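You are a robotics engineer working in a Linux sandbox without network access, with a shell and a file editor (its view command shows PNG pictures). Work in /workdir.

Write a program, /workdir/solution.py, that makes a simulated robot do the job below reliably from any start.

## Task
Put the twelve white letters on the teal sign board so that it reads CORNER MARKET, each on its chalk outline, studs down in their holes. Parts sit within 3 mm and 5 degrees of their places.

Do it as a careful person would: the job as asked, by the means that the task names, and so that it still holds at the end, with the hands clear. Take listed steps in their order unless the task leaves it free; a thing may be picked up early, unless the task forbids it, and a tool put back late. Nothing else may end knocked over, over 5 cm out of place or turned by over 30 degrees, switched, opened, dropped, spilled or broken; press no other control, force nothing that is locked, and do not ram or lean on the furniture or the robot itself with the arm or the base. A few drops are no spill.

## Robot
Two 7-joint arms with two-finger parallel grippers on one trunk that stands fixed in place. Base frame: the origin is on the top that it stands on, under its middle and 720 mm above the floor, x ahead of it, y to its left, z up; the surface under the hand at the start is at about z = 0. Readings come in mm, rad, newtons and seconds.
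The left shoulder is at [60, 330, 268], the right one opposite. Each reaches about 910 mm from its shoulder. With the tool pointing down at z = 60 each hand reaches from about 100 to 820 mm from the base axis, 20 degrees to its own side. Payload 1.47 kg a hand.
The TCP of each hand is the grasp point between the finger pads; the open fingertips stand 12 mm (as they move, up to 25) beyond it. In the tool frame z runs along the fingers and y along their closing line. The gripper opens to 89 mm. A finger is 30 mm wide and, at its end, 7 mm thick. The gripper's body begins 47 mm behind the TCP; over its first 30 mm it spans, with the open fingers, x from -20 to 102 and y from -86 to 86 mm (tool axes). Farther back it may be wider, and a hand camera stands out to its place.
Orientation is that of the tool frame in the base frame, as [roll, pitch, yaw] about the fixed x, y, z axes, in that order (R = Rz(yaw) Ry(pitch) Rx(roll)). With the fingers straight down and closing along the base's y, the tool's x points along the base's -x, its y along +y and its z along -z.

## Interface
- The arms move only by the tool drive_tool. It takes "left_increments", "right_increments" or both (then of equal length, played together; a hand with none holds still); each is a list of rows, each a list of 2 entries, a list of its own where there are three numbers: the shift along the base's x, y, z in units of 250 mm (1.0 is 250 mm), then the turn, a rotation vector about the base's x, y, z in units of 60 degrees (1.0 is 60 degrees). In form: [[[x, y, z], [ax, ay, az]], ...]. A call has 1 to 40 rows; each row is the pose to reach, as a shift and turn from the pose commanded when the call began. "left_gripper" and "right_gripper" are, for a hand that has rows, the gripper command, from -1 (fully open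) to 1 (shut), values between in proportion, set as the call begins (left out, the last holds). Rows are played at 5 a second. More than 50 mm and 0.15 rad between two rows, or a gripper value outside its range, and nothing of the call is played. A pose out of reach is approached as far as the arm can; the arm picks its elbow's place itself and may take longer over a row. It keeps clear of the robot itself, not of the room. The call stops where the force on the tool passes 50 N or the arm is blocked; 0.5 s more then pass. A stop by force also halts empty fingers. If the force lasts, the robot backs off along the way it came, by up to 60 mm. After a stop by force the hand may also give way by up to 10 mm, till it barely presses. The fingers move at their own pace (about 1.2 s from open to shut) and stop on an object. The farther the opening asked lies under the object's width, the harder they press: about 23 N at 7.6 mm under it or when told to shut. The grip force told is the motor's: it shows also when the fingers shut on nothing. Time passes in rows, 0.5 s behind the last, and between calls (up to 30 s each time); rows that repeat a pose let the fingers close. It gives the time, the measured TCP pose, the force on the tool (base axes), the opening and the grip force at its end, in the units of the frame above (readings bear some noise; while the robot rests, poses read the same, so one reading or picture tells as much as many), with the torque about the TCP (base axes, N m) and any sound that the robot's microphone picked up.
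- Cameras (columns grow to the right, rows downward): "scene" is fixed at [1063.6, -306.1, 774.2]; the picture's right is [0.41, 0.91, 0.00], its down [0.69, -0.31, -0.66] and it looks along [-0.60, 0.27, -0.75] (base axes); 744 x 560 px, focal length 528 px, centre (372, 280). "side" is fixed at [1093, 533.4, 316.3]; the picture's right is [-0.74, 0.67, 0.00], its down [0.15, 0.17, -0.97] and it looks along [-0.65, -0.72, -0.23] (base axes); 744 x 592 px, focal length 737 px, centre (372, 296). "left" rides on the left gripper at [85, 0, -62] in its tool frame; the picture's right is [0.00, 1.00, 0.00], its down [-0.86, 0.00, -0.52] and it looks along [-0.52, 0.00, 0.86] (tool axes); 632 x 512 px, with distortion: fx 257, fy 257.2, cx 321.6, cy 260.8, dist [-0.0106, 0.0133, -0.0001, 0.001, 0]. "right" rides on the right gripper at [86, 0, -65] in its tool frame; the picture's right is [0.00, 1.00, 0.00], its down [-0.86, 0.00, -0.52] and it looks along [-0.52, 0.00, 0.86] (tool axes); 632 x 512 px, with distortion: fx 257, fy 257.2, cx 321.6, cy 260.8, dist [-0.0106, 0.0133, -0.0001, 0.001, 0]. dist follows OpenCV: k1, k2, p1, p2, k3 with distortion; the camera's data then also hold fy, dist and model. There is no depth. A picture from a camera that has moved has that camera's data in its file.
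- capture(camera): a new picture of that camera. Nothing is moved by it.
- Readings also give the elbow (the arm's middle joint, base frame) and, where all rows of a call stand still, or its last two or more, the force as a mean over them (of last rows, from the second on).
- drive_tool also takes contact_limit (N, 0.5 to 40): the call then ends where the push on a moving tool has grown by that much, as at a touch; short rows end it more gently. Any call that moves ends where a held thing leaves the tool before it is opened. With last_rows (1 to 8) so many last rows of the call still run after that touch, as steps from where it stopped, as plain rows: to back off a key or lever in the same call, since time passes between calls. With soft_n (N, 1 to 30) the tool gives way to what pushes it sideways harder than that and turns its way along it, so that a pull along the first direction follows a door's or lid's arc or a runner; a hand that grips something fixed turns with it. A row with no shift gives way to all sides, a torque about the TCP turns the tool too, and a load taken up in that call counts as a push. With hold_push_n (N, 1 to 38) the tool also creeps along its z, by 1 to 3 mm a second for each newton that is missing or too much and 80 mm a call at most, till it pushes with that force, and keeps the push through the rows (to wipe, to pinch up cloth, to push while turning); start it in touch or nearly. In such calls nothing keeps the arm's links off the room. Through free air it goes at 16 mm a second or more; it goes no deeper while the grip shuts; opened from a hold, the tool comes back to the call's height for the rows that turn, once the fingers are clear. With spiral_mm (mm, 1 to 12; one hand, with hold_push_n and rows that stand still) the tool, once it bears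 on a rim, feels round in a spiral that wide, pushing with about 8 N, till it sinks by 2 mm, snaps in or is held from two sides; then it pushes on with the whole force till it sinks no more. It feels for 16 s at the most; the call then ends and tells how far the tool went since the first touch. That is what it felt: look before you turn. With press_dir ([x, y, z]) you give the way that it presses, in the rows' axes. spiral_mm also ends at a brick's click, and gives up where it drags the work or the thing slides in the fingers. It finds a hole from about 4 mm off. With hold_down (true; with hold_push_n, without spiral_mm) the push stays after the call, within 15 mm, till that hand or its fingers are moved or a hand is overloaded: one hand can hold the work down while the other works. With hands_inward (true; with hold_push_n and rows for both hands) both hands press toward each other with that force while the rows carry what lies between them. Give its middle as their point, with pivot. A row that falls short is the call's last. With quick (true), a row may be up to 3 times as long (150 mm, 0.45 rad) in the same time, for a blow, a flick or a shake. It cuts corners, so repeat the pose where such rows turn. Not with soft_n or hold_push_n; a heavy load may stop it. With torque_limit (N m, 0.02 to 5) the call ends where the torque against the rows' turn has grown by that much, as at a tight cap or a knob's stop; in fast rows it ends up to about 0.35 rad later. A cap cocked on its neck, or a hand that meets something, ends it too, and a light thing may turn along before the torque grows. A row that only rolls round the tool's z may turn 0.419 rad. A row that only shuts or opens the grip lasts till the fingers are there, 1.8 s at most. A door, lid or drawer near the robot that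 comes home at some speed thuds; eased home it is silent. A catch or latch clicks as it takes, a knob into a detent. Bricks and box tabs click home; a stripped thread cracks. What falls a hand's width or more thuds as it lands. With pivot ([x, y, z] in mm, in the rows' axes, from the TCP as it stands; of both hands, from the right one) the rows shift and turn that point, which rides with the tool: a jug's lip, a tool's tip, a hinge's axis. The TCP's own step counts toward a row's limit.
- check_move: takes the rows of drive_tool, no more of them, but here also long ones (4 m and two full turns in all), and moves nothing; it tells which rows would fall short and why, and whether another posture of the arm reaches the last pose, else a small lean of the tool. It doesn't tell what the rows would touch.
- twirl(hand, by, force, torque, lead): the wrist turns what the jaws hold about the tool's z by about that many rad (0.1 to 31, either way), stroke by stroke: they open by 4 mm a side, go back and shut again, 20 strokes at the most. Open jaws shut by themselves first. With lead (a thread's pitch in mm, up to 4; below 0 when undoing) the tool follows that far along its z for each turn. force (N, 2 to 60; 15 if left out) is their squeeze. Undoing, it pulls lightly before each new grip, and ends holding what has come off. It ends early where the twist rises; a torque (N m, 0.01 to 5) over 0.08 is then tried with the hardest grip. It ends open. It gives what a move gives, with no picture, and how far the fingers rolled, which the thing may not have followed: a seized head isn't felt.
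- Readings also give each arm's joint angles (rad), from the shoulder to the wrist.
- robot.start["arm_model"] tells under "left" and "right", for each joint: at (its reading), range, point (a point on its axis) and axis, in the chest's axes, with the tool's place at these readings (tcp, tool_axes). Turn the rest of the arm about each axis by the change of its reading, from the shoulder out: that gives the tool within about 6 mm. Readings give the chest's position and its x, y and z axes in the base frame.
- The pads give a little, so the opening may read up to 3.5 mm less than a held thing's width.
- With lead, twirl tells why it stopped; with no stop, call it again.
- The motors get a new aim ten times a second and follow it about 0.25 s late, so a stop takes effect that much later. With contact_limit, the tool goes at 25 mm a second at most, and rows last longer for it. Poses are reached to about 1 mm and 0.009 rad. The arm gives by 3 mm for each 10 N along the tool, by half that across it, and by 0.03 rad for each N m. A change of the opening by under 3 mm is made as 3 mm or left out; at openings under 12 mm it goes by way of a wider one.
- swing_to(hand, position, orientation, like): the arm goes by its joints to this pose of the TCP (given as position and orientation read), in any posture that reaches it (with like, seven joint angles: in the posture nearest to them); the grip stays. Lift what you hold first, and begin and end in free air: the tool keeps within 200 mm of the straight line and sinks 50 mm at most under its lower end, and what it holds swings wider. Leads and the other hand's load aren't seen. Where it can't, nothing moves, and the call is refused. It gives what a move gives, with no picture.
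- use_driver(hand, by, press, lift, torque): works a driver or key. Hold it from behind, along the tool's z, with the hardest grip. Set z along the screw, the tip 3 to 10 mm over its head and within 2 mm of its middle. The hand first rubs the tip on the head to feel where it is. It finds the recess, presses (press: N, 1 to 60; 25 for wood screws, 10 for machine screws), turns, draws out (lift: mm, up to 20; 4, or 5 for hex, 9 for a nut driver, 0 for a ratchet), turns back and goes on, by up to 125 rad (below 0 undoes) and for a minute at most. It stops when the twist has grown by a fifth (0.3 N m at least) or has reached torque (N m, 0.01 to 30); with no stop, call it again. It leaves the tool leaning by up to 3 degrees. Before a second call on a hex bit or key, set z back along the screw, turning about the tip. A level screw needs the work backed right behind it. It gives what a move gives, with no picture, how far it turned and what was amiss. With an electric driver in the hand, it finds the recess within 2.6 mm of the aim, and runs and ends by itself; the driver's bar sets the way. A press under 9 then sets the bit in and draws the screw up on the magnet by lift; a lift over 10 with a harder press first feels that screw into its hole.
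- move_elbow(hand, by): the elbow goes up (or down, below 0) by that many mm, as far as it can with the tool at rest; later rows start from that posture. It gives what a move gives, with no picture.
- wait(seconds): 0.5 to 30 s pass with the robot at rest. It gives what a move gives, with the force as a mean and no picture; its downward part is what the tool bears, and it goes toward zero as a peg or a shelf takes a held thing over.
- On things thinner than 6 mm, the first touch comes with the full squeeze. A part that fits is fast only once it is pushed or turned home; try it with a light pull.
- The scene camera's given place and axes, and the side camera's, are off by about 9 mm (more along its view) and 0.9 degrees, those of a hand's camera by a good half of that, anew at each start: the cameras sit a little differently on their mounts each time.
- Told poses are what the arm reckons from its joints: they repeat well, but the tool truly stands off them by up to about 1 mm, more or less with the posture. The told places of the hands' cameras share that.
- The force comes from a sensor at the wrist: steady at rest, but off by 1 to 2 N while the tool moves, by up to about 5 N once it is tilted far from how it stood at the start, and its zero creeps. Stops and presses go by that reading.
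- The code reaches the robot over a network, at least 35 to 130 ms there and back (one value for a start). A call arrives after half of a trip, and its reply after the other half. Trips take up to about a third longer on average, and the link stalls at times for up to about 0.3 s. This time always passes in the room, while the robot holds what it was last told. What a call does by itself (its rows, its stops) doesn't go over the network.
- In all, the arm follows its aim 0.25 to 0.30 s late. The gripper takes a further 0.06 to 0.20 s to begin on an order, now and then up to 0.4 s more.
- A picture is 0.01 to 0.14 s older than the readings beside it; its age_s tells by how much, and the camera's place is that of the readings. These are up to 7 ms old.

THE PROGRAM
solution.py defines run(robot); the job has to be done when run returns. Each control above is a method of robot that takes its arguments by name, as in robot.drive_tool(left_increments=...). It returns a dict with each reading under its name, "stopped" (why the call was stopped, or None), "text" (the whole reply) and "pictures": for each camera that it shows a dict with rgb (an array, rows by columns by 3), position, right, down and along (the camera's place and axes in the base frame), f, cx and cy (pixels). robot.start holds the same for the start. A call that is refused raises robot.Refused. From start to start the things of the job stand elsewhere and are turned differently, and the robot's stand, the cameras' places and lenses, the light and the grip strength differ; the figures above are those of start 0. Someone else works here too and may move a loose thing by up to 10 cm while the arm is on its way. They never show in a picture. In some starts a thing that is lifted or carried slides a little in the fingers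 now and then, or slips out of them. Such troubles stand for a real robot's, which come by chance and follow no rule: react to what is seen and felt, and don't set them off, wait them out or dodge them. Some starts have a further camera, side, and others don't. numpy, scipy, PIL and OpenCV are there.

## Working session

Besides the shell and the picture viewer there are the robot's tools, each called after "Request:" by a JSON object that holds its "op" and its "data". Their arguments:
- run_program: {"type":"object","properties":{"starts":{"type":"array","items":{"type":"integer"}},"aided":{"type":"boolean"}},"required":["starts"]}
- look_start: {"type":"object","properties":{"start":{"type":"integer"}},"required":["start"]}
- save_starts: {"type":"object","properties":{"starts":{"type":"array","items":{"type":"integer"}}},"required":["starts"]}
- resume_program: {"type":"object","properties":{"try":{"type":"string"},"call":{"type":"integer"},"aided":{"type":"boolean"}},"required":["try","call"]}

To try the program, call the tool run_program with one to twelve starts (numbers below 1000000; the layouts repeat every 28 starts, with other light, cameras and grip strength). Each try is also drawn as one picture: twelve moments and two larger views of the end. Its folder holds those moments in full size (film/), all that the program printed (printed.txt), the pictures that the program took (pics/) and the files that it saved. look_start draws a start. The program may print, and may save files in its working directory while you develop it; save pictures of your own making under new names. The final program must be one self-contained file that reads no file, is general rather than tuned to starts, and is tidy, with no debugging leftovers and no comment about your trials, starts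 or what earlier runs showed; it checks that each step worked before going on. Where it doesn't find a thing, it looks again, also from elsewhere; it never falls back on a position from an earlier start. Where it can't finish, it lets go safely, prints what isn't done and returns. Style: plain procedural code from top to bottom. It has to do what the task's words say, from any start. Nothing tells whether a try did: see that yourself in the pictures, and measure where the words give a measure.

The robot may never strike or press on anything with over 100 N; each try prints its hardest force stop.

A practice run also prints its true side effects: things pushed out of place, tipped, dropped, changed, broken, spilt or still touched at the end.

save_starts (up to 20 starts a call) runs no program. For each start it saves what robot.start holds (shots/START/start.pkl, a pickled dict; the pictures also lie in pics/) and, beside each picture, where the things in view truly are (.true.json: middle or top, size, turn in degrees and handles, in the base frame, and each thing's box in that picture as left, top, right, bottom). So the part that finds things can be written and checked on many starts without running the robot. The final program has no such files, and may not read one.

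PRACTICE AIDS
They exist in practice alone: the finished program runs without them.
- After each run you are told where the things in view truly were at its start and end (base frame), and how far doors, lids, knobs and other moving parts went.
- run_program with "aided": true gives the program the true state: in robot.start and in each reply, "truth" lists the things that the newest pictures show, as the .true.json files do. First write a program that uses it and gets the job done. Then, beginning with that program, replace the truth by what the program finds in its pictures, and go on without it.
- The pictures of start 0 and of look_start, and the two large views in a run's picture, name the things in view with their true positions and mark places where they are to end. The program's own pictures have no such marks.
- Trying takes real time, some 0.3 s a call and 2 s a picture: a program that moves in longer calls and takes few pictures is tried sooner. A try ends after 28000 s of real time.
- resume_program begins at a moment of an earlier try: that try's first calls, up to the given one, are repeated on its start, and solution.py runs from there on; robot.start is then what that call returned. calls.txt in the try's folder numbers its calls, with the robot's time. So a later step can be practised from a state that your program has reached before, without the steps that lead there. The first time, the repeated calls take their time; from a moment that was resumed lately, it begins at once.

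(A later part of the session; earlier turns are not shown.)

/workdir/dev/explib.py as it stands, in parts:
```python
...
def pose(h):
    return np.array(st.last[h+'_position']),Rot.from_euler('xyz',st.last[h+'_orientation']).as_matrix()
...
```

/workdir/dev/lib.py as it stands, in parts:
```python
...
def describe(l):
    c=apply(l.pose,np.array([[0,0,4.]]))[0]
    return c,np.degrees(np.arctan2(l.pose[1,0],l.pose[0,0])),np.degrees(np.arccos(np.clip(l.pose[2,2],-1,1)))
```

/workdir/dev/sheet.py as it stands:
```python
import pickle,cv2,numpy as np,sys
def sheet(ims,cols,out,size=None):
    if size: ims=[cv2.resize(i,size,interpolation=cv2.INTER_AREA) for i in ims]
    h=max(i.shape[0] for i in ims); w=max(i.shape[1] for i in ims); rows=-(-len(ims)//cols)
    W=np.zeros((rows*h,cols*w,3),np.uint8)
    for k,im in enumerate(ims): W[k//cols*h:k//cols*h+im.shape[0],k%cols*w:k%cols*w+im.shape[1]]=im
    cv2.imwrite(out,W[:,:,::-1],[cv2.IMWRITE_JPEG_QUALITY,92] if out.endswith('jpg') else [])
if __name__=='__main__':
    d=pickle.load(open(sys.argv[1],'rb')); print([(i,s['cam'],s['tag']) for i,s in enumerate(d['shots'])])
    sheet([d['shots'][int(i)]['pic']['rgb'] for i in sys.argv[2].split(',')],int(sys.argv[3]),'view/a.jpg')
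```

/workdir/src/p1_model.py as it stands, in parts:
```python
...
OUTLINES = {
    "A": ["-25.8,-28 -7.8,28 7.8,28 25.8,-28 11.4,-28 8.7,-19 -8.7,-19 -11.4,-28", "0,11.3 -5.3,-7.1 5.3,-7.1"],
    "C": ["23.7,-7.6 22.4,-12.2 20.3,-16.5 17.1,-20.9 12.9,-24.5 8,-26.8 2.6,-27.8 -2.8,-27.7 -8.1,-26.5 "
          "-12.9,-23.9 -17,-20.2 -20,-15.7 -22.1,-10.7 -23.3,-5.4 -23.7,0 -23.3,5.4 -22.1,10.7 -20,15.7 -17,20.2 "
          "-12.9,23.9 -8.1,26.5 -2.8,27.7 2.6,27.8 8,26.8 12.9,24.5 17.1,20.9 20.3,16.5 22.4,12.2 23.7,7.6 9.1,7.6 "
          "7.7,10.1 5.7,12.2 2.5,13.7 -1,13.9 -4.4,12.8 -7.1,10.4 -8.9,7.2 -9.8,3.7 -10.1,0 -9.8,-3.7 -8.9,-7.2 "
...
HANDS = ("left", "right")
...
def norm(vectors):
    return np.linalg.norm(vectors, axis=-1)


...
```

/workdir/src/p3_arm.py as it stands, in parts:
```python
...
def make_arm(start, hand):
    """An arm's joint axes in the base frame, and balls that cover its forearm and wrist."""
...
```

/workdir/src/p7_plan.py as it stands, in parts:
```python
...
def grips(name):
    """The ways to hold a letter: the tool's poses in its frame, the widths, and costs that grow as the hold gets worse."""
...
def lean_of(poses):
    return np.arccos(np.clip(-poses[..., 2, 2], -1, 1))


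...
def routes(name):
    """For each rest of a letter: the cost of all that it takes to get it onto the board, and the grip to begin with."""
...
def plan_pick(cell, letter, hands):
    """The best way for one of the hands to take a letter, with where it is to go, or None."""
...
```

```bash
cd /workdir; export OPENBLAS_NUM_THREADS=1; cat > dev/t8.py <<'E'
exec(open('/workdir/dev/lib.py').read())
import os
if os.path.exists('/tmp/grips.pkl'):
    GG,RR=pickle.load(open('/tmp/grips.pkl','rb')); grips=GG.get; routes=RR.get
else: pickle.dump(({n:grips(n) for n in OUTLINES},{n:routes(n) for n in OUTLINES}),open('/tmp/grips.pkl','wb'))
def load_cell(n):
    cell=pickle.load(open(f'dev/cell_{n}.pkl','rb')); st=pickle.load(open(f'shots/{n%28}/start.pkl','rb'))
    cell.arms={h:make_arm(st,h) for h in HANDS}; cell.readings=st; cell.boards={h:cell.board for h in HANDS}; cell.parked={'left'}
    return cell
def one(n):
    cell=load_cell(n); out=[]; t0=time.time()
    while True:
        todo=sorted([l for l in cell.letters if l.place is None],key=lambda l:(l.pose[2,2]<.8, norm(l.pose[:2,3]-[400,-100])))
        if not todo: break
        for l in todo:
            m=plan_pick(cell,l,HANDS)
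            if m: break
            out.append('FAIL %s %s'%(l.name,describe(l)))
        else: break
        c,y,ti=describe(l)
        out.append('%s(%d,%d,t%d)%s L%d w%d c%.1f>%s'%(l.name,c[0],c[1],ti,m.hand[0],np.degrees(lean_of(l.pose@m.grip)),m.width,m.cost,('P L%d'%np.degrees(lean_of(m.target@m.grip))) if m.place is not None else '(%d,%d)L%d'%(*m.target[:2,3],np.degrees(lean_of(m.target@m.grip)))))
        l.pose=m.target; l.place=m.place; cell.parked={HANDS[m.hand=='left']}
        if len(out)>40: break
    return n,round(time.time()-t0),len(out),' | '.join(o for o in out if 'FAIL' in o or not o.endswith('P L0') or float(o.split(' c')[1].split('>')[0])>1.8)
if __name__=='__main__':
    from multiprocessing import Pool
    cv2.setNumThreads(1)
    for o in Pool(2).imap(one,[int(a) for a in sys.argv[1].split(',')] if len(sys.argv)>1 else [1,5,11,12,14,19,22,24,25,26,32]): print(*o,flush=True)
E
rm -f /tmp/grips.pkl; python3 dev/t6.py | cut -c1-200; time python3 dev/t8.py
```

```text
1 12 21 [] []
5 11 23 [(np.True_, 'N', array([752., -70.,  18.]), -162, 28, 54, np.float64(0.42), 'cut n letter', [752.0, -68.0, 18.0], 27)] [([650.0, 171.0], ('E', 51, np.float64(0.35))), ([-28.0, -327.0], None), 
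11 12 18 [] [([892.0, -408.0], None)]
12 12 20 [(np.True_, 'A', array([ 169., -145.,   12.]), 66, 14, 54, np.float64(0.47), 'cut a letter', [169.0, -146.0, 12.0], 14)] []
14 12 20 [] []
19 12 20 [] []
22 12 24 [] []
24 12 22 [] [([894.0, -407.0], None)]
25 12 24 [] []
26 12 24 [(np.True_, 'R', array([677., -13.,  27.]), 180, 0, 53, np.float64(0.51), 'cut r letter', [677.0, -12.0, 30.0], 0), (np.True_, 'A', array([ 312., -105.,    9.]), 51, 14, 48, np.float64(0.44),
32 12 23 [] [([888.0, -410.0], None), ([-29.0, -331.0], None)]
1 9 18 R(328,-247,t18)r L9 w56 c0.8>P L14 | E(403,-299,t21)r L10 w56 c0.9>P L14 | M(732,-162,t21)r L19 w56 c2.2>P L29 | R(698,168,t18)l L16 w39 c5.1>(535,237)L17 | R(534,236,t18)l L9 w56 c0.9>P L14 | E(790,-13,t179)l L30 w56 c15.3>(532,237)L29 | E(532,237,t179)l L29 w56 c11.1>(544,304)L60 | E(542,301,t89)l L29 w56 c5.4>(543,309)L41 | O(37,177,t179)r L14 w44 c16.3>(192,236)L14 | O(192,236,t179)r L60 w55 c12.4>(243,232)L30 | O(247,234,t89)l L60 w55 c3.3>P L30
5 6 12 R(314,-175,t0)r L14 w56 c0.9>P L14 | A(355,-274,t13)r L16 w64 c4.0>P L29 | M(435,-290,t14)r L11 w52 c1.4>P L14 | K(737,-161,t16)r L8 w56 c1.5>P L15 | N(752,-70,t27)r L8 w56 c1.9>P L30 | R(759,51,t28)r L22 w39 c6.0>(280,235)L38 | E(722,-276,t90)r L60 w56 c4.0>P L30
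11 6 14 E(311,-262,t21)r L10 w56 c0.8>P L14 | R(739,-97,t26)r L32 w39 c2.6>P L30 | K(730,-253,t17)r L17 w58 c2.4>P L0 | E(689,150,t30)l L25 w56 c0.8>P L14 | R(766,50,t18)l L16 w56 c2.4>P L29 | A(567,-307,t179)r L30 w48 c15.8>(487,-322)L61 | A(485,-319,t89)r L59 w51 c8.1>(479,-312)L37
12 8 17 T(259,-169,t15)r L25 w13 c1.0>P L14 | R(453,-286,t18)r L9 w56 c0.8>P L14 | R(133,-12,t0)r L15 w56 c1.3>P L15 | E(722,-177,t20)r L9 w56 c4.9>(211,232)L10 | E(211,233,t21)r L10 w56 c0.8>P L14 | N(792,-63,t165)r L31 w45 c12.9>(289,229)L60 | N(291,232,t89)l L44 w45 c5.6>(542,299)L36 | R(785,147,t179)l L14 w56 c15.3>(539,297)L15 | R(539,297,t179)l L60 w56 c11.6>(536,291)L30 | R(538,295,t89)l L60 w56 c3.7>P L30
14 5 12 R(174,-102,t21)r L21 w39 c2.1>P L0 | K(631,-276,t21)r L18 w56 c1.2>P L15 | N(747,-132,t16)r L19 w56 c1.8>P L30 | E(743,-238,t20)r L14 w56 c1.5>P L29 | O(40,143,t24)r L9 w55 c1.8>P L14
19 8 16 M(321,-210,t11)l L11 w52 c1.1>P L14 | R(132,-12,t0)l L14 w56 c1.3>P L15 | N(707,-251,t36)r L35 w56 c1.4>P L15 | R(713,169,t25)l L19 w56 c0.8>P L15 | E(793,-31,t172)l L45 w56 c17.4>(529,236)L45 | E(529,236,t179)l L29 w56 c10.9>(544,304)L60 | E(805,38,t179)l L45 w31 c12.6>(715,306)L45 | E(542,301,t89)l L59 w56 c3.7>P L29 | E(715,310,t89)l L44 w31 c5.9>(539,313)L39
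22 5 12 E(318,-99,t21)r L9 w56 c1.2>P L14 | R(133,-12,t0)r L14 w56 c1.4>P L14 | A(629,-284,t13)r L13 w56 c2.2>P L0 | E(536,172,t21)r L19 w31 c2.8>P L14 | M(724,-190,t26)r L11 w75 c4.2>P L30 | K(701,-285,t16)r L9 w56 c2.3>P L15 | R(485,-260,t37)r L24 w56 c1.2>P L14
24 10 20 R(183,-12,t0)r L15 w56 c0.7>P L14 | K(716,-275,t19)r L15 w56 c1.5>P L14 | E(792,153,t21)l L14 w56 c1.6>P L29 | A(358,-143,t89)l L27 w18 c13.7>(538,232)L45 | E(428,-288,t89)r L29 w56 c5.7>(34,178)L41 | E(33,177,t21)r L10 w56 c1.3>P L15 | R(518,-258,t37)r L25 w56 c1.2>P L14 | A(535,234,t89)r L47 w48 c7.8>(317,239)L48 | T(824,-110,t167)r L42 w61 c18.8>(236,233)L29 | T(236,233,t179)r L45 w13 c11.7>(223,232)L45 | T(226,234,t89)l L59 w13 c2.8>P L30 | R(832,-44,t168)l L41 w56 c16.4>(530,234)L30 | R(530,234,t179)l L60 w56 c11.5>(523,231)L30 | R(527,233,t89)l L45 w56 c5.4>(531,234)L28 | R(532,235,t21)l L11 w56 c0.9>P L14
25 21 23 M(256,-205,t14)r L12 w52 c1.1>P L15 | R(132,-12,t0)r L14 w56 c1.0>P L15 | O(131,167,t0)l L15 w44 c6.4>(540,274)L29 | FAIL A (array([ 176.78, -111.81,   14.04]), np.float64(-58.53097042635176), np.float64(179.30993753875248)) | N(762,-108,t179)l L44 w45 c13.6>(529,265)L45 | FAIL A (array([ 176.78, -111.81,   14.04]), np.float64(-58.53097042635176), np.float64(179.30993753875248)) | K(771,-199,t179)r L14 w56 c15.4>(541,-318)L15 | FAIL A (array([ 176.78, -111.81,   14.04]), np.float64(-58.53097042635176), np.float64(179.30993753875248)) | K(541,-318,t179)r L29 w56 c11.6>(531,-315)L60 | FAIL A (array([ 176.78, -111.81,   14.04]), np.float64(-58.53097042635176), np.float64(179.30993753875248)) | K(535,-315,t89)r L29 w56 c5.8>(532,-308)L46 | FAIL A (array([ 176.78, -111.81,   14.04]), np.float64(-58.53097042635176), np.float64(179.30993753875248)) | N(532,267,t89)l L44 w45 c5.7>(539,270)L36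 | FAIL A (array([ 176.78, -111.81,   14.04]), np.float64(-58.53097042635176), np.float64(179.30993753875248))
26 5 12 A(311,-105,t14)r L17 w56 c2.4>P L30 | E(474,-283,t21)r L10 w56 c0.7>P L14 | T(654,-276,t16)r L5 w56 c1.2>P L15 | E(589,170,t21)l L14 w56 c2.1>P L29 | K(734,-196,t21)r L11 w56 c1.7>P L14
32 8 17 K(609,-277,t3)r L12 w56 c1.8>P L14 | N(743,-115,t0)r L14 w56 c1.1>P L14 | R(685,167,t0)l L15 w56 c0.9>P L15 | R(97,154,t28)r L16 w39 c1.7>P L14 | T(494,-262,t128)r L27 w12 c11.2>(192,226)L22 | E(668,-298,t89)r L29 w56 c5.4>(787,-304)L41 | E(786,-302,t21)r L10 w56 c0.9>P L15 | T(193,230,t89)r L22 w12 c6.1>(191,244)L59 | T(190,244,t16)r L5 w56 c1.1>P L15 | E(794,16,t89)r L29 w18 c9.9>(203,288)L30 | E(207,288,t89)r L29 w56 c5.5>(245,233)L41
real	1m40.481s
user	2m19.178s
sys	0m2.022s
```

```bash
cd /workdir && wc -l src/*.py dev/*.py && cat src/p1_model.py src/p2_shapes.py
```

```text
  125 src/p1_model.py
  151 src/p2_shapes.py
  187 src/p3_arm.py
  147 src/p4_camera.py
  154 src/p5_fit.py
  218 src/p6_find.py
  186 src/p7_plan.py
   52 dev/base0.py
   49 dev/cal0.py
   32 dev/cal1.py
   23 dev/cal2.py
    8 dev/cal3.py
   13 dev/chroma.py
   25 dev/collect.py
   31 dev/explib.py
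   17 dev/geo0.py
   30 dev/jig.py
   41 dev/kin0.py
   44 dev/lib.py
   10 dev/prep.py
   84 dev/shapes.py
   10 dev/sheet.py
   20 dev/summ.py
    8 dev/t1.py
   19 dev/t2.py
   13 dev/t3.py
   23 dev/t4.py
    9 dev/t5.py
   23 dev/t6.py
    6 dev/t7.py
   28 dev/t8.py
 1786 total
"""Set twelve studded letters into the holes of a sign board, so that it reads CORNER MARKET.

The hand cameras are calibrated on the board's holes. Each letter is found by fitting its 3D shape
to several pictures, picked up, turned over or regripped where needed, measured again in the
fingers and lowered into its holes. Lengths are in mm, angles in rad; a pose is a 4x4 matrix.
"""
from functools import lru_cache
from types import SimpleNamespace

import cv2
import numpy as np
from scipy.optimize import least_squares
from scipy.spatial import ConvexHull
from scipy.spatial.transform import Rotation

# ---------------------------------------------------------------- the parts

# A letter's frame: x to its right, y to its top, z out of its face, origin in the middle of its back.
THICK, STUD_LENGTH = 18.0, 10.0
STUD_PROFILE = [(-1, 2.5), (-2.5, 2.5), (-4, 2.5), (-5.5, 2.3), (-7, 2.0), (-8.5, 1.6), (-10, 1.1)]  # height, radius
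OUTLINES = {
    "A": ["-25.8,-28 -7.8,28 7.8,28 25.8,-28 11.4,-28 8.7,-19 -8.7,-19 -11.4,-28", "0,11.3 -5.3,-7.1 5.3,-7.1"],
    "C": ["23.7,-7.6 22.4,-12.2 20.3,-16.5 17.1,-20.9 12.9,-24.5 8,-26.8 2.6,-27.8 -2.8,-27.7 -8.1,-26.5 "
          "-12.9,-23.9 -17,-20.2 -20,-15.7 -22.1,-10.7 -23.3,-5.4 -23.7,0 -23.3,5.4 -22.1,10.7 -20,15.7 -17,20.2 "
          "-12.9,23.9 -8.1,26.5 -2.8,27.7 2.6,27.8 8,26.8 12.9,24.5 17.1,20.9 20.3,16.5 22.4,12.2 23.7,7.6 9.1,7.6 "
          "7.7,10.1 5.7,12.2 2.5,13.7 -1,13.9 -4.4,12.8 -7.1,10.4 -8.9,7.2 -9.8,3.7 -10.1,0 -9.8,-3.7 -8.9,-7.2 "
          "-7.1,-10.4 -4.4,-12.8 -1,-13.9 2.5,-13.7 5.7,-12.2 7.7,-10.1 9.1,-7.6"],
    "E": ["-15.8,-28 -15.8,28 15.8,28 15.8,15.6 -2,15.6 -2,6.3 13.7,6.3 13.7,-5.5 -2,-5.5 -2,-15.6 15.8,-15.6 "
          "15.8,-28"],
    "K": ["-22.8,-28 -22.8,28 -9.2,28 -9.2,3.7 6.2,28 21.9,28 3.8,0.8 22.8,-28 6.4,-28 -9.2,-3.3 -9.2,-28"],
    "M": ["-26.1,-28 -26.1,28 -11.1,28 0,-8.7 11.1,28 26.1,28 26.1,-28 13.8,-28 13.8,4.1 5.1,-28 -5.1,-28 "
          "-13.8,4.1 -13.8,-28"],
    "N": ["-22.8,-28 -22.8,28 -9.2,28 9.2,-3.5 9.2,28 22.8,28 22.8,-28 9.2,-28 -9.2,3.5 -9.2,-28"],
    "O": ["0,27.9 5,27.3 9.6,25.4 13.6,22.4 16.9,18.7 19.4,14.4 21,9.7 22,4.9 22.3,0 22,-4.9 21,-9.7 19.4,-14.4 "
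          "16.9,-18.7 13.6,-22.4 9.6,-25.4 5,-27.3 0,-27.9 -5,-27.3 -9.6,-25.4 -13.6,-22.4 -16.9,-18.7 -19.4,-14.4 "
          "-21,-9.7 -22,-4.9 -22.3,0 -22,4.9 -21,9.7 -19.4,14.4 -16.9,18.7 -13.6,22.4 -9.6,25.4 -5,27.3",
          "0,-13.9 3.7,-13.1 6.7,-10.9 8.7,-7.7 9.7,-4 10,0 9.7,4 8.7,7.7 6.7,10.9 3.7,13.1 0,13.9 -3.7,13.1 "
          "-6.7,10.9 -8.7,7.7 -9.7,4 -10,0 -9.7,-4 -8.7,-7.7 -6.7,-10.9 -3.7,-13.1"],
    "R": ["-20.1,-28 -20.1,28 1.3,28 7.3,27.2 11.3,25.6 14.7,23.1 17.2,19.8 18.9,16 19.7,11.8 19.6,7.6 18.7,3.5 "
          "16.8,-0.2 14,-3.4 8.8,-5.9 20.1,-28 4.9,-28 -5.1,-7.1 -6.5,-7.1 -6.5,-28",
          "-6.5,15 -6.5,3.2 0.2,3.2 2.7,3.6 4,4.3 5.5,6.3 6,9 5.5,11.8 4,13.8 2.7,14.5 0.2,15"],
    "T": ["-6.8,-28 -6.8,15.6 -19.8,15.6 -19.8,28 19.8,28 19.8,15.6 6.8,15.6 6.8,-28"],
}
STUDS = {"A": [(-18.9, -23), (4.1, 23)], "C": [(-5.8, -22), (9.2, 21)], "E": [(-11.1, 23), (10.9, -23)],
         "K": [(-18, 23), (13, -23)], "M": [(-20.8, -23), (21.2, 23)], "N": [(-18, -23), (18, 23)],
         "O": [(0, -23), (0, 23)], "R": [(-15, 23), (12, -23)], "T": [(-15.2, 23), (1.8, -23)]}
REVERSIBLE = "NO"  # the same after half a turn, studs included

# The board's frame lies in the middle of its face, with x along the text.
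BOARD_HEIGHT = 26.0
PLACES = [("C", -121.2, 41), ("O", -67, 41), ("R", -17, 41), ("N", 34, 41), ("E", 81.1, 41), ("R", 125, 41),
          ("M", -125.2, -41), ("A", -65.1, -41), ("R", -11, -41), ("K", 40, -41), ("E", 87.1, -41), ("T", 131.2, -41)]
HOLES = np.array([(x + u, y + v, 0) for name, x, y in PLACES for u, v in STUDS[name]])

HANDS = ("left", "right")
CAMERA_PLACE = np.array([85.0, 0.0, -63.0])  # in the tool frame
UP = np.array([0.0, 0.0, 1.0])


# ---------------------------------------------------------------- geometry

def turn(vector):
    """Rotation matrices from rotation vectors."""
    vector = np.asarray(vector, float)
    return Rotation.from_rotvec(vector.reshape(-1, 3)).as_matrix().reshape(vector.shape[:-1] + (3, 3))


def rotvec(matrix):
    return Rotation.from_matrix(matrix.reshape(-1, 3, 3)).as_rotvec().reshape(matrix.shape[:-2] + (3,))


def frame(rotation=np.eye(3), origin=(0, 0, 0)):
    rotation, origin = np.asarray(rotation, float), np.asarray(origin, float)
    pose = np.zeros(np.broadcast_shapes(rotation.shape[:-2], origin.shape[:-1]) + (4, 4))
    pose[..., :3, :3], pose[..., :3, 3], pose[..., 3, 3] = rotation, origin, 1
    return pose


def shift(vector):
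    return frame(origin=vector)


def nudge(six):
    """The pose for a small shift and rotation vector."""
    return frame(turn(six[..., 3:6]), six[..., :3])


def inverse(pose):
    back = np.swapaxes(pose[..., :3, :3], -1, -2)
    return frame(back, -(back @ pose[..., :3, 3:])[..., 0])


def apply(pose, points):
    return points @ np.swapaxes(pose[..., :3, :3], -1, -2) + pose[..., None, :3, 3]


def norm(vectors):
    return np.linalg.norm(vectors, axis=-1)


def unit(vectors):
    return vectors / np.maximum(norm(vectors), 1e-9)[..., None]


def apart(a, b):
    """Distance and angle between two poses."""
    return norm(a[..., :3, 3] - b[..., :3, 3]), norm(rotvec(a[..., :3, :3] @ np.swapaxes(b[..., :3, :3], -1, -2)))


def grid(*axes):
    """All combinations of the given values, one in each row."""
    return np.stack(np.meshgrid(*axes, indexing="ij"), -1).reshape(-1, len(axes)).astype(float)


def circle(count):
    """Points spread evenly round the unit circle."""
    angles = np.arange(count) * 2 * np.pi / count
    return np.c_[np.cos(angles), np.sin(angles)]


def onto(a, b):
    """The shortest rotations that take the directions a to b."""
    axis = np.cross(a, b + 1e-7)
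    return turn(unit(axis) * np.arctan2(norm(axis), np.sum(a * b, -1))[..., None])


# ---------------------------------------------------------------- shapes of letters, hand and jig

def along_ring(ring, spacing, inset=0.0):
    """Evenly spread points on a polygon's sides, with the sides' directions."""
    points, directions = [], []
    for a, b in zip(ring, np.roll(ring, -1, 0)):
        length = norm(b - a)
        spare = inset if length > 7 else 0
        count = max(1, round((length - 2 * spare) / spacing))
        steps = spare + (np.arange(count) + 0.5) / count * (length - 2 * spare)
        points.append(a + np.outer(steps, unit(b - a)))
        directions.append(np.tile(unit(b - a), (count, 1)))
    return np.concatenate(points), np.concatenate(directions)


def at_height(points, z):
    return np.c_[points, np.full(len(points), float(z))]


def outward(directions):
    """The normals of the walls that run in these directions."""
    return np.c_[-directions[:, 1], directions[:, 0], np.zeros(len(directions))]


@lru_cache(None)
def shape(name):
    """A letter's outline in the forms that seeing and gripping need."""
    rings = [np.array([pair.split(",") for pair in text.split()], float) for text in OUTLINES[name]]
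    filled = np.zeros((321, 321), np.uint8)
    cv2.fillPoly(filled, [np.round((ring + 40) * 64).astype(np.int32) for ring in rings], 1, shift=4)
    depth = (cv2.distanceTransform(filled, cv2.DIST_L2, 5) - cv2.distanceTransform(1 - filled, cv2.DIST_L2, 5)) / 4
    flat = grid(np.arange(-28, 28.1), np.arange(-28, 28.1))
    flat = flat[sample(depth, (flat + 40) * 4) > 0]
    studs = np.array(STUDS[name], float)
    pins = np.concatenate([at_height((studs[:, None] + radius * circle(8)).reshape(-1, 2), z) for z, radius in STUD_PROFILE])
    border, direction = (np.concatenate(part) for part in zip(*(along_ring(ring, 1.0) for ring in rings)))
    levels = np.linspace(0, THICK, 13)
    walls, wall_normals = np.concatenate([at_height(border, z) for z in levels]), np.tile(outward(direction), (13, 1))
    body = np.r_[walls, at_height(flat, 0), at_height(flat, THICK)]
    normals = np.r_[wall_normals, np.repeat([-UP, UP], len(flat), 0)]
    sparse = np.isin(walls[:, 2], levels[::2])
    tips = np.r_[at_height(rings[0], 0), at_height(rings[0], THICK), pins]
    return SimpleNamespace(rings=rings, depth=depth, flat=flat, pins=pins, body=body, normals=normals,
                           walls=walls[sparse], wall_normals=wall_normals[sparse], skin=np.r_[body, pins],
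                           hull=tips[ConvexHull(tips).vertices], middle=np.r_[flat.mean(0), THICK / 2])


def middle(name, pose):
    return apply(pose, shape(name).middle[None])[0]


@lru_cache(None)
def rests(name):
    """The poses, at the origin of a level top, in which a letter lies still; the lowest come first."""
    form, poses = shape(name), []
    rocking = turn(0.25 * at_height(circle(90), 0))
    for plane in sorted(ConvexHull(form.hull - form.middle).equations, key=lambda plane: -plane[3]):
        pose = frame(onto(-plane[:3], UP)) @ shift(-form.middle)
        heights = -(rocking[:, 2] @ apply(pose, form.hull).T).min(1)
        if heights.min() > 0.2 - plane[3] and all(other[2, :3] @ pose[2, :3] < 0.98 for other in poses):
            poses.append(shift(-plane[3] * UP) @ pose)
    return np.array(poses)


def fingertip(opening):
    """How far the fingertips stand beyond the TCP; the fingers ride on 55 mm links."""
    return np.sqrt(55.0 ** 2 - (opening / 2 - 9.0) ** 2) - 30.0


def hand_boxes(opening):
    """The hand as boxes in the tool frame, each a low and a high corner; the fingers' boxes come first."""
    y, z = opening / 2, fingertip(opening)
    finger = [[(-15.5, y, z - 10), (15.5, y + 7.5, z)], [(-15.5, y, z - 38), (15.5, y + 12, z - 10)],
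              [(-15.5, y, z - 50), (15.5, y + 19, z - 38)], [(-14, y - 2, z - 75), (14, y + 36, z - 50)],
              [(-9, y + 10, -85), (9, y + 48, z - 62)]]
    other = [[(a[0], -b[1], a[2]), (b[0], -a[1], b[2])] for a, b in finger]
    body = [[(-27, -54, -80), (33, 54, -46)], [(-38, -54, -150), (38, 54, -80)], [(-58, -22, -124), (-30, 22, -84)],
            [(76, -15, -104), (114, 15, -58)], [(38, -7, -130), (85, 7, -88)], [(-40, -54, -190), (40, 40, -150)]]
    return np.array([box for pair in zip(finger, other) for box in pair] + body, float)


def box_skin(box, spacing):
    """Points on the surface of a box."""
    points = grid(*[np.linspace(a, b, int(np.ceil((b - a) / spacing)) + 1) for a, b in box.T])
    return points[(np.isclose(points, box[0]) | np.isclose(points, box[1])).any(1)]


@lru_cache(None)
def hand_skin(opening):
    """Points on the finger blades, set closely, and on the rest of the hand."""
    boxes = hand_boxes(opening)
    return (np.concatenate([box_skin(box, 4.0) for box in boxes[:4]]),
            np.concatenate([box_skin(box, 13.0) for box in boxes[4:]]))


# The jig's base plates, racks and stops and the board itself, as boxes in the board's frame.
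JIG = np.array([[(-340, -103, -26), (340, 103, -12)], [(-303, 103, -26), (53, 283, -12)],
                [(-295, 109, -12), (45, 279, 0)], [(-322, -95, -12), (-222, 95, 0)], [(222, -95, -12), (322, 95, 0)],
                [(-137, -101, -12), (137, 101, -3)], [(-207, -52, -12), (207, 52, -3)],
                [(-195, -87, -12), (195, 87, 0)]], float)

# The robot's fixed parts (both arm columns, the mast and its foot), each a line and a radius.
FIXED_PARTS = [((60, 330, 0), (60, 330, 300), 58), ((60, -330, 0), (60, -330, 300), 58),
               ((0, 0, 100), (-160, 0, 830), 18), ((-85, 0, 95), (55, 0, 95), 36), ((0, 0, 0), (0, 0, 50), 46)]

# The height map covers this part of the table with 1 mm cells.
MAP_ORIGIN, MAP_SIZE = np.array([-150.0, -480.0]), (1250, 960)


def stamp(heights, points):
    """Raise a height map to the given points."""
    cells = np.round(points[:, :2] - MAP_ORIGIN).astype(int).clip(0, np.array(MAP_SIZE) - 1)
    np.maximum.at(heights, tuple(cells.T), points[:, 2])


def height_at(heights, points):
    cells = np.round(points[..., :2] - MAP_ORIGIN).astype(np.int32).clip(0, np.array(MAP_SIZE) - 1)
    return heights[cells[..., 0], cells[..., 1]]


def jig_heights(board):
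    heights = np.full(MAP_SIZE, board[2, 3] - BOARD_HEIGHT, np.float32)
    for low, high in JIG:
        stamp(heights, apply(board, grid(*[np.arange(a, b + 0.1, 0.5) for a, b in zip(low[:2], high[:2])], [high[2]])))
    return heights


def disc(radius):
    return cv2.getStructuringElement(cv2.MORPH_ELLIPSE, (2 * radius + 1, 2 * radius + 1))


def obstacles(cell, without=None):
    """Height maps of all that lies on the table, widened by a tight, a fair and a wide margin."""
    heights = cell.clutter.copy()
    for letter in cell.letters:
        if letter is not without and letter is not cell.held:
            stamp(heights, apply(letter.pose, shape(letter.name).skin))
    return SimpleNamespace(tight=cv2.dilate(heights, disc(2)), fair=cv2.dilate(heights, disc(4)),
                           wide=cv2.dilate(heights, disc(9)))


def off_robot(points):
    """The distance of points from the robot's fixed parts."""
    gaps = []
    for a, b, radius in FIXED_PARTS:
        line = np.subtract(b, a)
        part = np.clip((points - a) @ line / (line @ line), 0, 1)
        gaps.append(norm(points - a - part[..., None] * line) - radius)
    return np.min(gaps, 0)
```

```bash
cd /workdir && cat src/p3_arm.py src/p4_camera.py
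```

```text
# ---------------------------------------------------------------- the arms

SWIVELS = (0.0, -0.8, 0.8, -1.6, 1.6)  # settings of the third joint, which swings the elbow aside


def make_arm(start, hand):
    """An arm's joint axes in the base frame, and balls that cover its forearm and wrist."""
    model = start["arm_model"][hand]
    chest = frame(np.array(start["chest axes"]).T, start["chest position"])
    axis, point = unit(np.array(model["axis"]) @ chest[:3, :3].T), apply(chest, np.array(model["point"]))
    twist = np.zeros((7, 4, 4))
    twist[:, :3, :3], twist[:, :3, 3] = np.cross(np.eye(3)[None], axis[:, None]), np.cross(point, axis)
    tool = chest @ frame(np.array(model["tool_axes"]).T, model["tcp"])
    forearm = axis[4] * np.sign(axis[4] @ (point[3] - point[4]))
    balls = [(3, point[4] + forearm * s) for s in range(0, 321, 40)]
    balls += [(5, point[6] - tool[:3, 2] * s) for s in (20, 65, 110)]
    return SimpleNamespace(at=np.array(model["at"]), range=np.array(model["range"]), axis=axis, point=point,
                           twist=twist, tool=tool, balls=balls)


def links(arm, joints):
    """How far each link has moved from where the arm's model shows it."""
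    angle = (joints - arm.at)[..., None, None]
    moved = np.eye(4) + np.sin(angle) * arm.twist + (1 - np.cos(angle)) * (arm.twist @ arm.twist)
    for i in range(1, 7):
        moved[..., i, :, :] = moved[..., i - 1, :, :] @ moved[..., i, :, :]
    return moved


def tool_at(arm, joints):
    return links(arm, joints)[..., 6, :, :] @ arm.tool


def solve(arm, poses, joints, swivel=None):
    """Joint angles for tool poses, from a guess, and whether they get there with room to spare."""
    joints = np.array(joints, float)
    for step in range(12 if swivel is None else 30):
        moved = links(arm, joints)
        tool = moved[..., 6, :, :] @ arm.tool
        error = np.concatenate([(poses[..., :3, 3] - tool[..., :3, 3]) / 300,
                                rotvec(poses[..., :3, :3] @ np.swapaxes(tool[..., :3, :3], -1, -2))], -1)
        axis = (moved[..., :3, :3] @ arm.axis[..., None])[..., 0]
        point = apply(moved, arm.point[:, None])[..., 0, :]
        effect = np.concatenate([np.cross(axis, tool[..., None, :3, 3] - point) / 300, axis], -1)
        change = np.zeros_like(joints)
        if swivel is not None and step < 22:
            change[..., 2] = 0.5 * (swivel - joints[..., 2])
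        rest = error - (change[..., None, :] @ effect)[..., 0, :]
        damped = np.swapaxes(effect, -1, -2) @ effect + 1e-3 * np.eye(6)
        change += (effect @ np.linalg.solve(damped, rest[..., None]))[..., 0]
        joints += change / np.maximum(1, 2 * np.abs(change).max(-1, keepdims=True))
        if swivel is not None:
            joints[..., 6] = (joints[..., 6] + np.pi) % (2 * np.pi) - np.pi
        joints[..., 3] = joints[..., 3].clip(0.45, 3.3)
    spare = np.minimum(joints - arm.range[:, 0], arm.range[:, 1] - joints).min(-1)
    return joints, (norm(error) < 0.003) & (spare > 0.06) & (joints[..., 3] > 0.58)


def arm_clear(arm, joints, room, margin=10.0):
    """Whether the forearm and wrist keep off the table's things and the robot's fixed parts."""
    moved = links(arm, joints)
    balls = np.concatenate([apply(moved[..., link, :, :], ball[None]) for link, ball in arm.balls], -2)
    return ((off_robot(balls) > 45 + margin) & (balls[..., 2] > height_at(room.wide, balls) + 65 + margin)).all(-1)


def postures(cell, hand, poses, room, swivels=(0.0,)):
    """For each tool pose, the usable posture nearest to the present one, and its cost (inf where there is none)."""
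    arm, now = cell.arms[hand], joint_angles(cell, hand)
    wrist = poses[:, :3, 3] - 247 * poses[:, :3, 2] - arm.point[0]
    best, best_cost = np.zeros((len(poses), 7)), np.full(len(poses), np.inf)
    near = np.nonzero(norm(wrist) < 730)[0]
    for swivel in swivels if len(near) else ():
        guess = np.tile([0, 0.2, swivel, 1.7, 0, 0.8, 0], (len(near), 1))
        guess[:, 0] = np.arctan2(wrist[near, 1], wrist[near, 0]) * arm.axis[0, 2]
        tool = tool_at(arm, guess)
        rest = onto(poses[near, :3, 2], tool[:, :3, 2]) @ poses[near, :3, :3] @ np.swapaxes(tool[:, :3, :3], -1, -2)
        guess[:, 6] = np.sum(rotvec(rest) * tool[:, :3, 2], -1) * (arm.axis[6] @ arm.tool[:3, 2])
        joints, reached = solve(arm, poses[near], guess, swivel)
        cost = np.abs(joints - now).max(-1) + 0.3 * np.abs(joints[:, [2, 4]]).sum(-1)
        cost[~(reached & arm_clear(arm, joints, room))] = np.inf
        better = cost < best_cost[near]
        best[near[better]], best_cost[near[better]] = joints[better], cost[better]
    return best, best_cost


def hand_gap(poses, opening, room, extra=None):
    """The least height of the hand, and of any further points in its frame, over the things on the table."""
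    blades, rest = hand_skin(round(opening))
    points = apply(poses, np.concatenate([blades[::9], rest[::2]] + ([] if extra is None else [extra])))
    return np.minimum(points[..., 2] - height_at(room.wide, points), 3 * off_robot(points)).min(-1)


# ---------------------------------------------------------------- moving

def command(cell, control, **arguments):
    """Run one of the robot's controls and keep its readings; returns why it stopped, or None."""
    reply = getattr(cell.robot, control)(**arguments)
    cell.readings = {**cell.readings, **reply}
    return reply["stopped"]


def tool_pose(cell, hand):
    return frame(Rotation.from_euler("xyz", cell.readings[hand + "_orientation"]).as_matrix(),
                 cell.readings[hand + "_position"])


def joint_angles(cell, hand):
    return np.array(cell.readings[hand + "_joint angles"])


def opening_of(cell, hand):
    return cell.readings[hand + "_gripper_width"]


def rows_to(cell, hand, pose, step):
    """Rows for a straight move from the commanded pose."""
    way = pose[:3, 3] - cell.aim[hand][:3, 3]
    spin = rotvec(pose[:3, :3] @ cell.aim[hand][:3, :3].T)
    count = int(np.clip(np.ceil(max(norm(way) / step, norm(spin) / 0.12)), 1, 39))
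    return [[(way / 250 * part).tolist(), (np.degrees(spin) / 60 * part).tolist()]
            for part in np.arange(1, count + 1) / count]


def drive(cell, hand, pose, step=35.0, opening=None, **options):
    """Move a tool in a straight line; returns whether it arrived."""
    options[hand + "_increments"] = rows_to(cell, hand, pose, step)
    if opening is not None:
        options[hand + "_gripper"] = float(np.clip(1 - opening / 44.4, -1, 1))
    stopped = command(cell, "drive_tool", **options)
    distance, angle = apart(tool_pose(cell, hand), pose)
    arrived = not stopped and distance < 4 and angle < 0.05
    cell.aim[hand] = pose if arrived else tool_pose(cell, hand)
    return arrived


def set_opening(cell, hand, opening):
    if abs(opening_of(cell, hand) - opening) > 1.5:
        drive(cell, hand, cell.aim[hand], opening=opening)


def swing(cell, hand, pose, joints):
    """Move an arm by its joints; returns whether it arrived."""
    try:
        stopped = command(cell, "swing_to", hand=hand, position=pose[:3, 3].tolist(), like=joints.tolist(),
                          orientation=Rotation.from_matrix(pose[:3, :3]).as_euler("xyz").tolist())
    except cell.robot.Refused:
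        return False
    arrived = not stopped and apart(tool_pose(cell, hand), pose)[0] < 4
    cell.aim[hand] = pose if arrived else tool_pose(cell, hand)
    return arrived


def way_is_clear(cell, hand, joints, room):
    """Whether the hand and what it holds stay well over the table on the joints' direct way through these postures."""
    way = np.concatenate([np.linspace(a, b, 25) for a, b in zip(joints, joints[1:])])
    load = None if cell.held is None else apply(cell.in_hand, shape(cell.held.name).hull)
    gaps = hand_gap(tool_at(cell.arms[hand], way), opening_of(cell, hand), room, load)
    return gaps.min() > min(25, gaps[0] - 3, gaps[-1] - 3) and arm_clear(cell.arms[hand], way, room, 0).all()


def travel(cell, hand, pose, joints, room):
    """Swing a hand to a pose in free air, by way of a high posture where the direct way is too low."""
    park(cell, HANDS[hand == "left"])
    arm, now = cell.arms[hand], joint_angles(cell, hand)
    cell.parked.discard(hand)
    if not way_is_clear(cell, hand, [now, joints], room):
        for blend, lift in grid((0.3, 0.6, 1.0), (0.5, 0.2, 0.8))[:, ::-1]:
            via = now + blend * (joints - now)
            via += lift * (np.array([0.6 * via[0], -0.3, 0, 1.9, 0, 1.3, via[6]]) - via)
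            if way_is_clear(cell, hand, [now, via, joints], room):
                if not swing(cell, hand, tool_at(arm, via), via):
                    return False
                break
        else:
            return False
    return swing(cell, hand, pose, joints)


def park(cell, hand):
    """Swing an empty hand out to its own side, high over the table."""
    if hand not in cell.parked:
        arm = cell.arms[hand]
        joints = np.array([-0.6, -0.6, 0, 2.2, 0, 1.25, np.clip(joint_angles(cell, hand)[6], -2.8, 2.8)])
        if swing(cell, hand, tool_at(arm, joints), joints):
            cell.parked.add(hand)


# ---------------------------------------------------------------- pictures and the board

def make_view(picture, hand, tool, opening):
    """A picture freed of lens distortion, with its camera's told pose."""
    lens = np.array([[picture["f"], 0, picture["cx"]], [0, picture.get("fy", picture["f"]), picture["cy"]], [0, 0, 1]])
    height, width = picture["rgb"].shape[:2]
    maps = cv2.initUndistortRectifyMap(lens, np.array(picture.get("dist", np.zeros(5)), float), None, lens,
                                       (width, height), cv2.CV_32FC1)
    rgb = cv2.remap(picture["rgb"].astype(np.float32), *maps, cv2.INTER_CUBIC, borderMode=cv2.BORDER_REPLICATE)
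    axes = Rotation.from_matrix(np.array([picture["right"], picture["down"], picture["along"]]).T).as_matrix()
    told = frame(axes, picture["position"])
    inside = (maps[0] > 2) & (maps[0] < width - 3) & (maps[1] > 2) & (maps[1] < height - 3)
    return SimpleNamespace(rgb=rgb.clip(0, 255), inside=inside, focal=lens[[0, 1], [0, 1]], centre=lens[:2, 2],
                           told=told, pose=told, hand=hand, tool=tool, opening=opening)


def project(view, points, pose=None):
    pose = view.pose if pose is None else pose
    seen = (points - pose[:3, 3]) @ pose[:3, :3]
    return seen[..., :2] / np.maximum(seen[..., 2:], 1.0) * view.focal + view.centre


def rays(view, pixels):
    flat = (pixels - view.centre) / view.focal
    return np.concatenate([flat, np.ones(flat.shape[:-1] + (1,))], -1) @ view.pose[:3, :3].T


def on_level(view, pixels, height):
    """Where the pixels' rays meet a level plane."""
    ray, eye = rays(view, pixels), view.pose[:3, 3]
    return eye + ray * ((height - eye[2]) / np.minimum(ray[..., 2:], -1e-3))


def sample(image, pixels):
    """Bilinear samples of a picture at pixel positions of any shape; zero outside it."""
    flat = pixels.reshape(-1, 2).astype(np.float32).clip(-9, 9999)
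    padded = np.zeros((len(flat) // 256 + 1, 256, 2), np.float32)
    padded.reshape(-1, 2)[:len(flat)] = flat
    values = cv2.remap(image, padded, None, cv2.INTER_LINEAR)
    return values.reshape((-1,) + image.shape[2:])[:len(flat)].reshape(pixels.shape[:-1] + image.shape[2:])


def blur(image, sigma):
    return cv2.GaussianBlur(image.astype(np.float32), (0, 0), sigma)


def teal(view):
    soft = blur(view.rgb, 1.5) + 4
    return (soft[..., 1] > 1.15 * soft[..., 0]) & (soft[..., 2] > 1.05 * soft[..., 0]) & (soft[..., 1] > 35)


def dark_spots(view):
    """The pixel centres of hole-like spots on teal ground."""
    green = blur(view.rgb[..., 1], 0.6)
    ground = cv2.medianBlur(view.rgb[..., 1].astype(np.uint8), 25).astype(np.float32)
    around = blur(teal(view), 7)
    count, _, stats, centres = cv2.connectedComponentsWithStats((green < 0.68 * ground).astype(np.uint8))
    spots = []
    for (_, _, width, height, area), centre in zip(stats[1:], centres[1:]):
        if 5 <= area <= 260 and area > 0.55 * width * height and sample(around, centre) > 0.3:
            for _ in range(3):
                near = centre + grid(*[np.arange(-10, 10.1, 0.5)] * 2)
                near = near[norm((near - centre) / (np.array([width, height]) / 2 + 1.5)) < 1]
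                shade = sample(green, near) / (sample(ground, centre) + 1)
                weight = np.clip(0.8 - shade, 0, 0.25) + 1e-6
                centre = weight @ near / weight.sum()
            spots.append(centre)
    return np.array(spots).reshape(-1, 2)


def match_holes(view):
    """Pairs of pixel positions and board holes in a picture, or None where the pattern isn't seen."""
    pixels = dark_spots(view)[:40]
    if len(pixels) < 10:
        return None
    seen = on_level(view, pixels, BOARD_HEIGHT) @ [1, 1j, 0]
    holes = HOLES @ [1, 1j, 0]
    first, second = np.nonzero(np.abs(holes[:, None] - holes) > 70)
    best, best_count = None, 9
    for a, b in np.argwhere(np.triu(np.abs(np.abs(seen[:, None] - seen) - 170) < 90))[::5]:
        factor = (holes[second] - holes[first]) / (seen[b] - seen[a])
        likely = np.abs(np.abs(factor) - 1) < 0.12
        moved = holes[first[likely], None] + factor[likely, None] * (seen - seen[a])
        gaps = np.abs(moved[..., None] - holes)
        counts = (gaps.min(2) < 2.5).sum(1)
        if len(counts) and counts.max() > best_count:
            best, best_count = gaps[counts.argmax()], counts.max()
    if best is None or best_count < 0.7 * min(len(pixels), len(HOLES)):
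        return None
    found = best.min(1) < 3.5
    return pixels[found], HOLES[best.argmin(1)[found]]


def rough_board(view, pixels, holes):
    """The board's pose from one picture's holes, as far as the camera's pose is right."""
    seen, model = on_level(view, pixels, BOARD_HEIGHT), holes
    spin = np.angle(np.sum(((seen - seen.mean(0)) @ [1, 1j, 0]) * ((model - model.mean(0)) @ [1, -1j, 0])))
    return frame(turn(spin * UP), seen.mean(0) - turn(spin * UP) @ model.mean(0))


def adjust(sightings):
    """The board's pose and the error of a camera's mount, from (view, pixels, holes) of several pictures."""
    board = rough_board(*sightings[0])
    leeway = np.r_[[15] * 3, [0.03] * 3, 50, 50, 0.5, 0.001, 0.001, 0.5,
                   np.tile([0.4] * 3 + [0.0012] * 3, len(sightings))]

    def misfit(x):
        poses = nudge((x * leeway).reshape(-1, 6))
        errors = [project(view, apply(board @ poses[1], holes), view.told @ poses[0] @ own) - pixels
                  for (view, pixels, holes), own in zip(sightings, poses[2:])]
        return np.r_[np.concatenate(errors).ravel() / 0.2, x]

    fit = least_squares(misfit, least_squares(misfit, 0 * leeway).x, loss="soft_l1")
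    poses = nudge((fit.x * leeway).reshape(-1, 6))
    return board @ poses[1], poses[0], 0.2 * np.median(np.abs(fit.fun[:-len(leeway)]))


def capture(cell, hand):
    picture = cell.robot.capture(camera=hand)["pictures"][hand]
    view = make_view(picture, hand, tool_pose(cell, hand), opening_of(cell, hand))
    view.pose = view.told @ cell.mount[hand]
    return view


def viewpoints(target, direction, distance, rolls):
    """Tool poses whose camera sees a point, clear of the fingers, when looking from the given direction."""
    sight = unit(np.array([-0.19, 0, 0.98]))
    rotation = onto(-UP, -unit(direction)) @ turn(np.outer(rolls, UP)) @ np.diag([-1.0, 1, -1]) @ onto(sight, UP)
    return frame(rotation, target - rotation @ (sight * distance + CAMERA_PLACE))


def look(cell, hand, target, directions, distance, room, rolls=np.arange(8) * np.pi / 4):
    """A picture of a point from the first of the directions that the hand can reach, or None."""
    for direction in directions:
        poses = viewpoints(target, direction, distance, rolls)
        joints, cost = postures(cell, hand, poses, room)
        cost[hand_gap(poses, opening_of(cell, hand), room) < 30] = np.inf
        for i in np.argsort(cost)[:3]:
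            if np.isfinite(cost[i]) and travel(cell, hand, poses[i], joints[i], room):
                return capture(cell, hand)
    return None


def slanted(tilt, bearing):
    return np.array([np.sin(tilt) * np.cos(bearing), np.sin(tilt) * np.sin(bearing), np.cos(tilt)])
```

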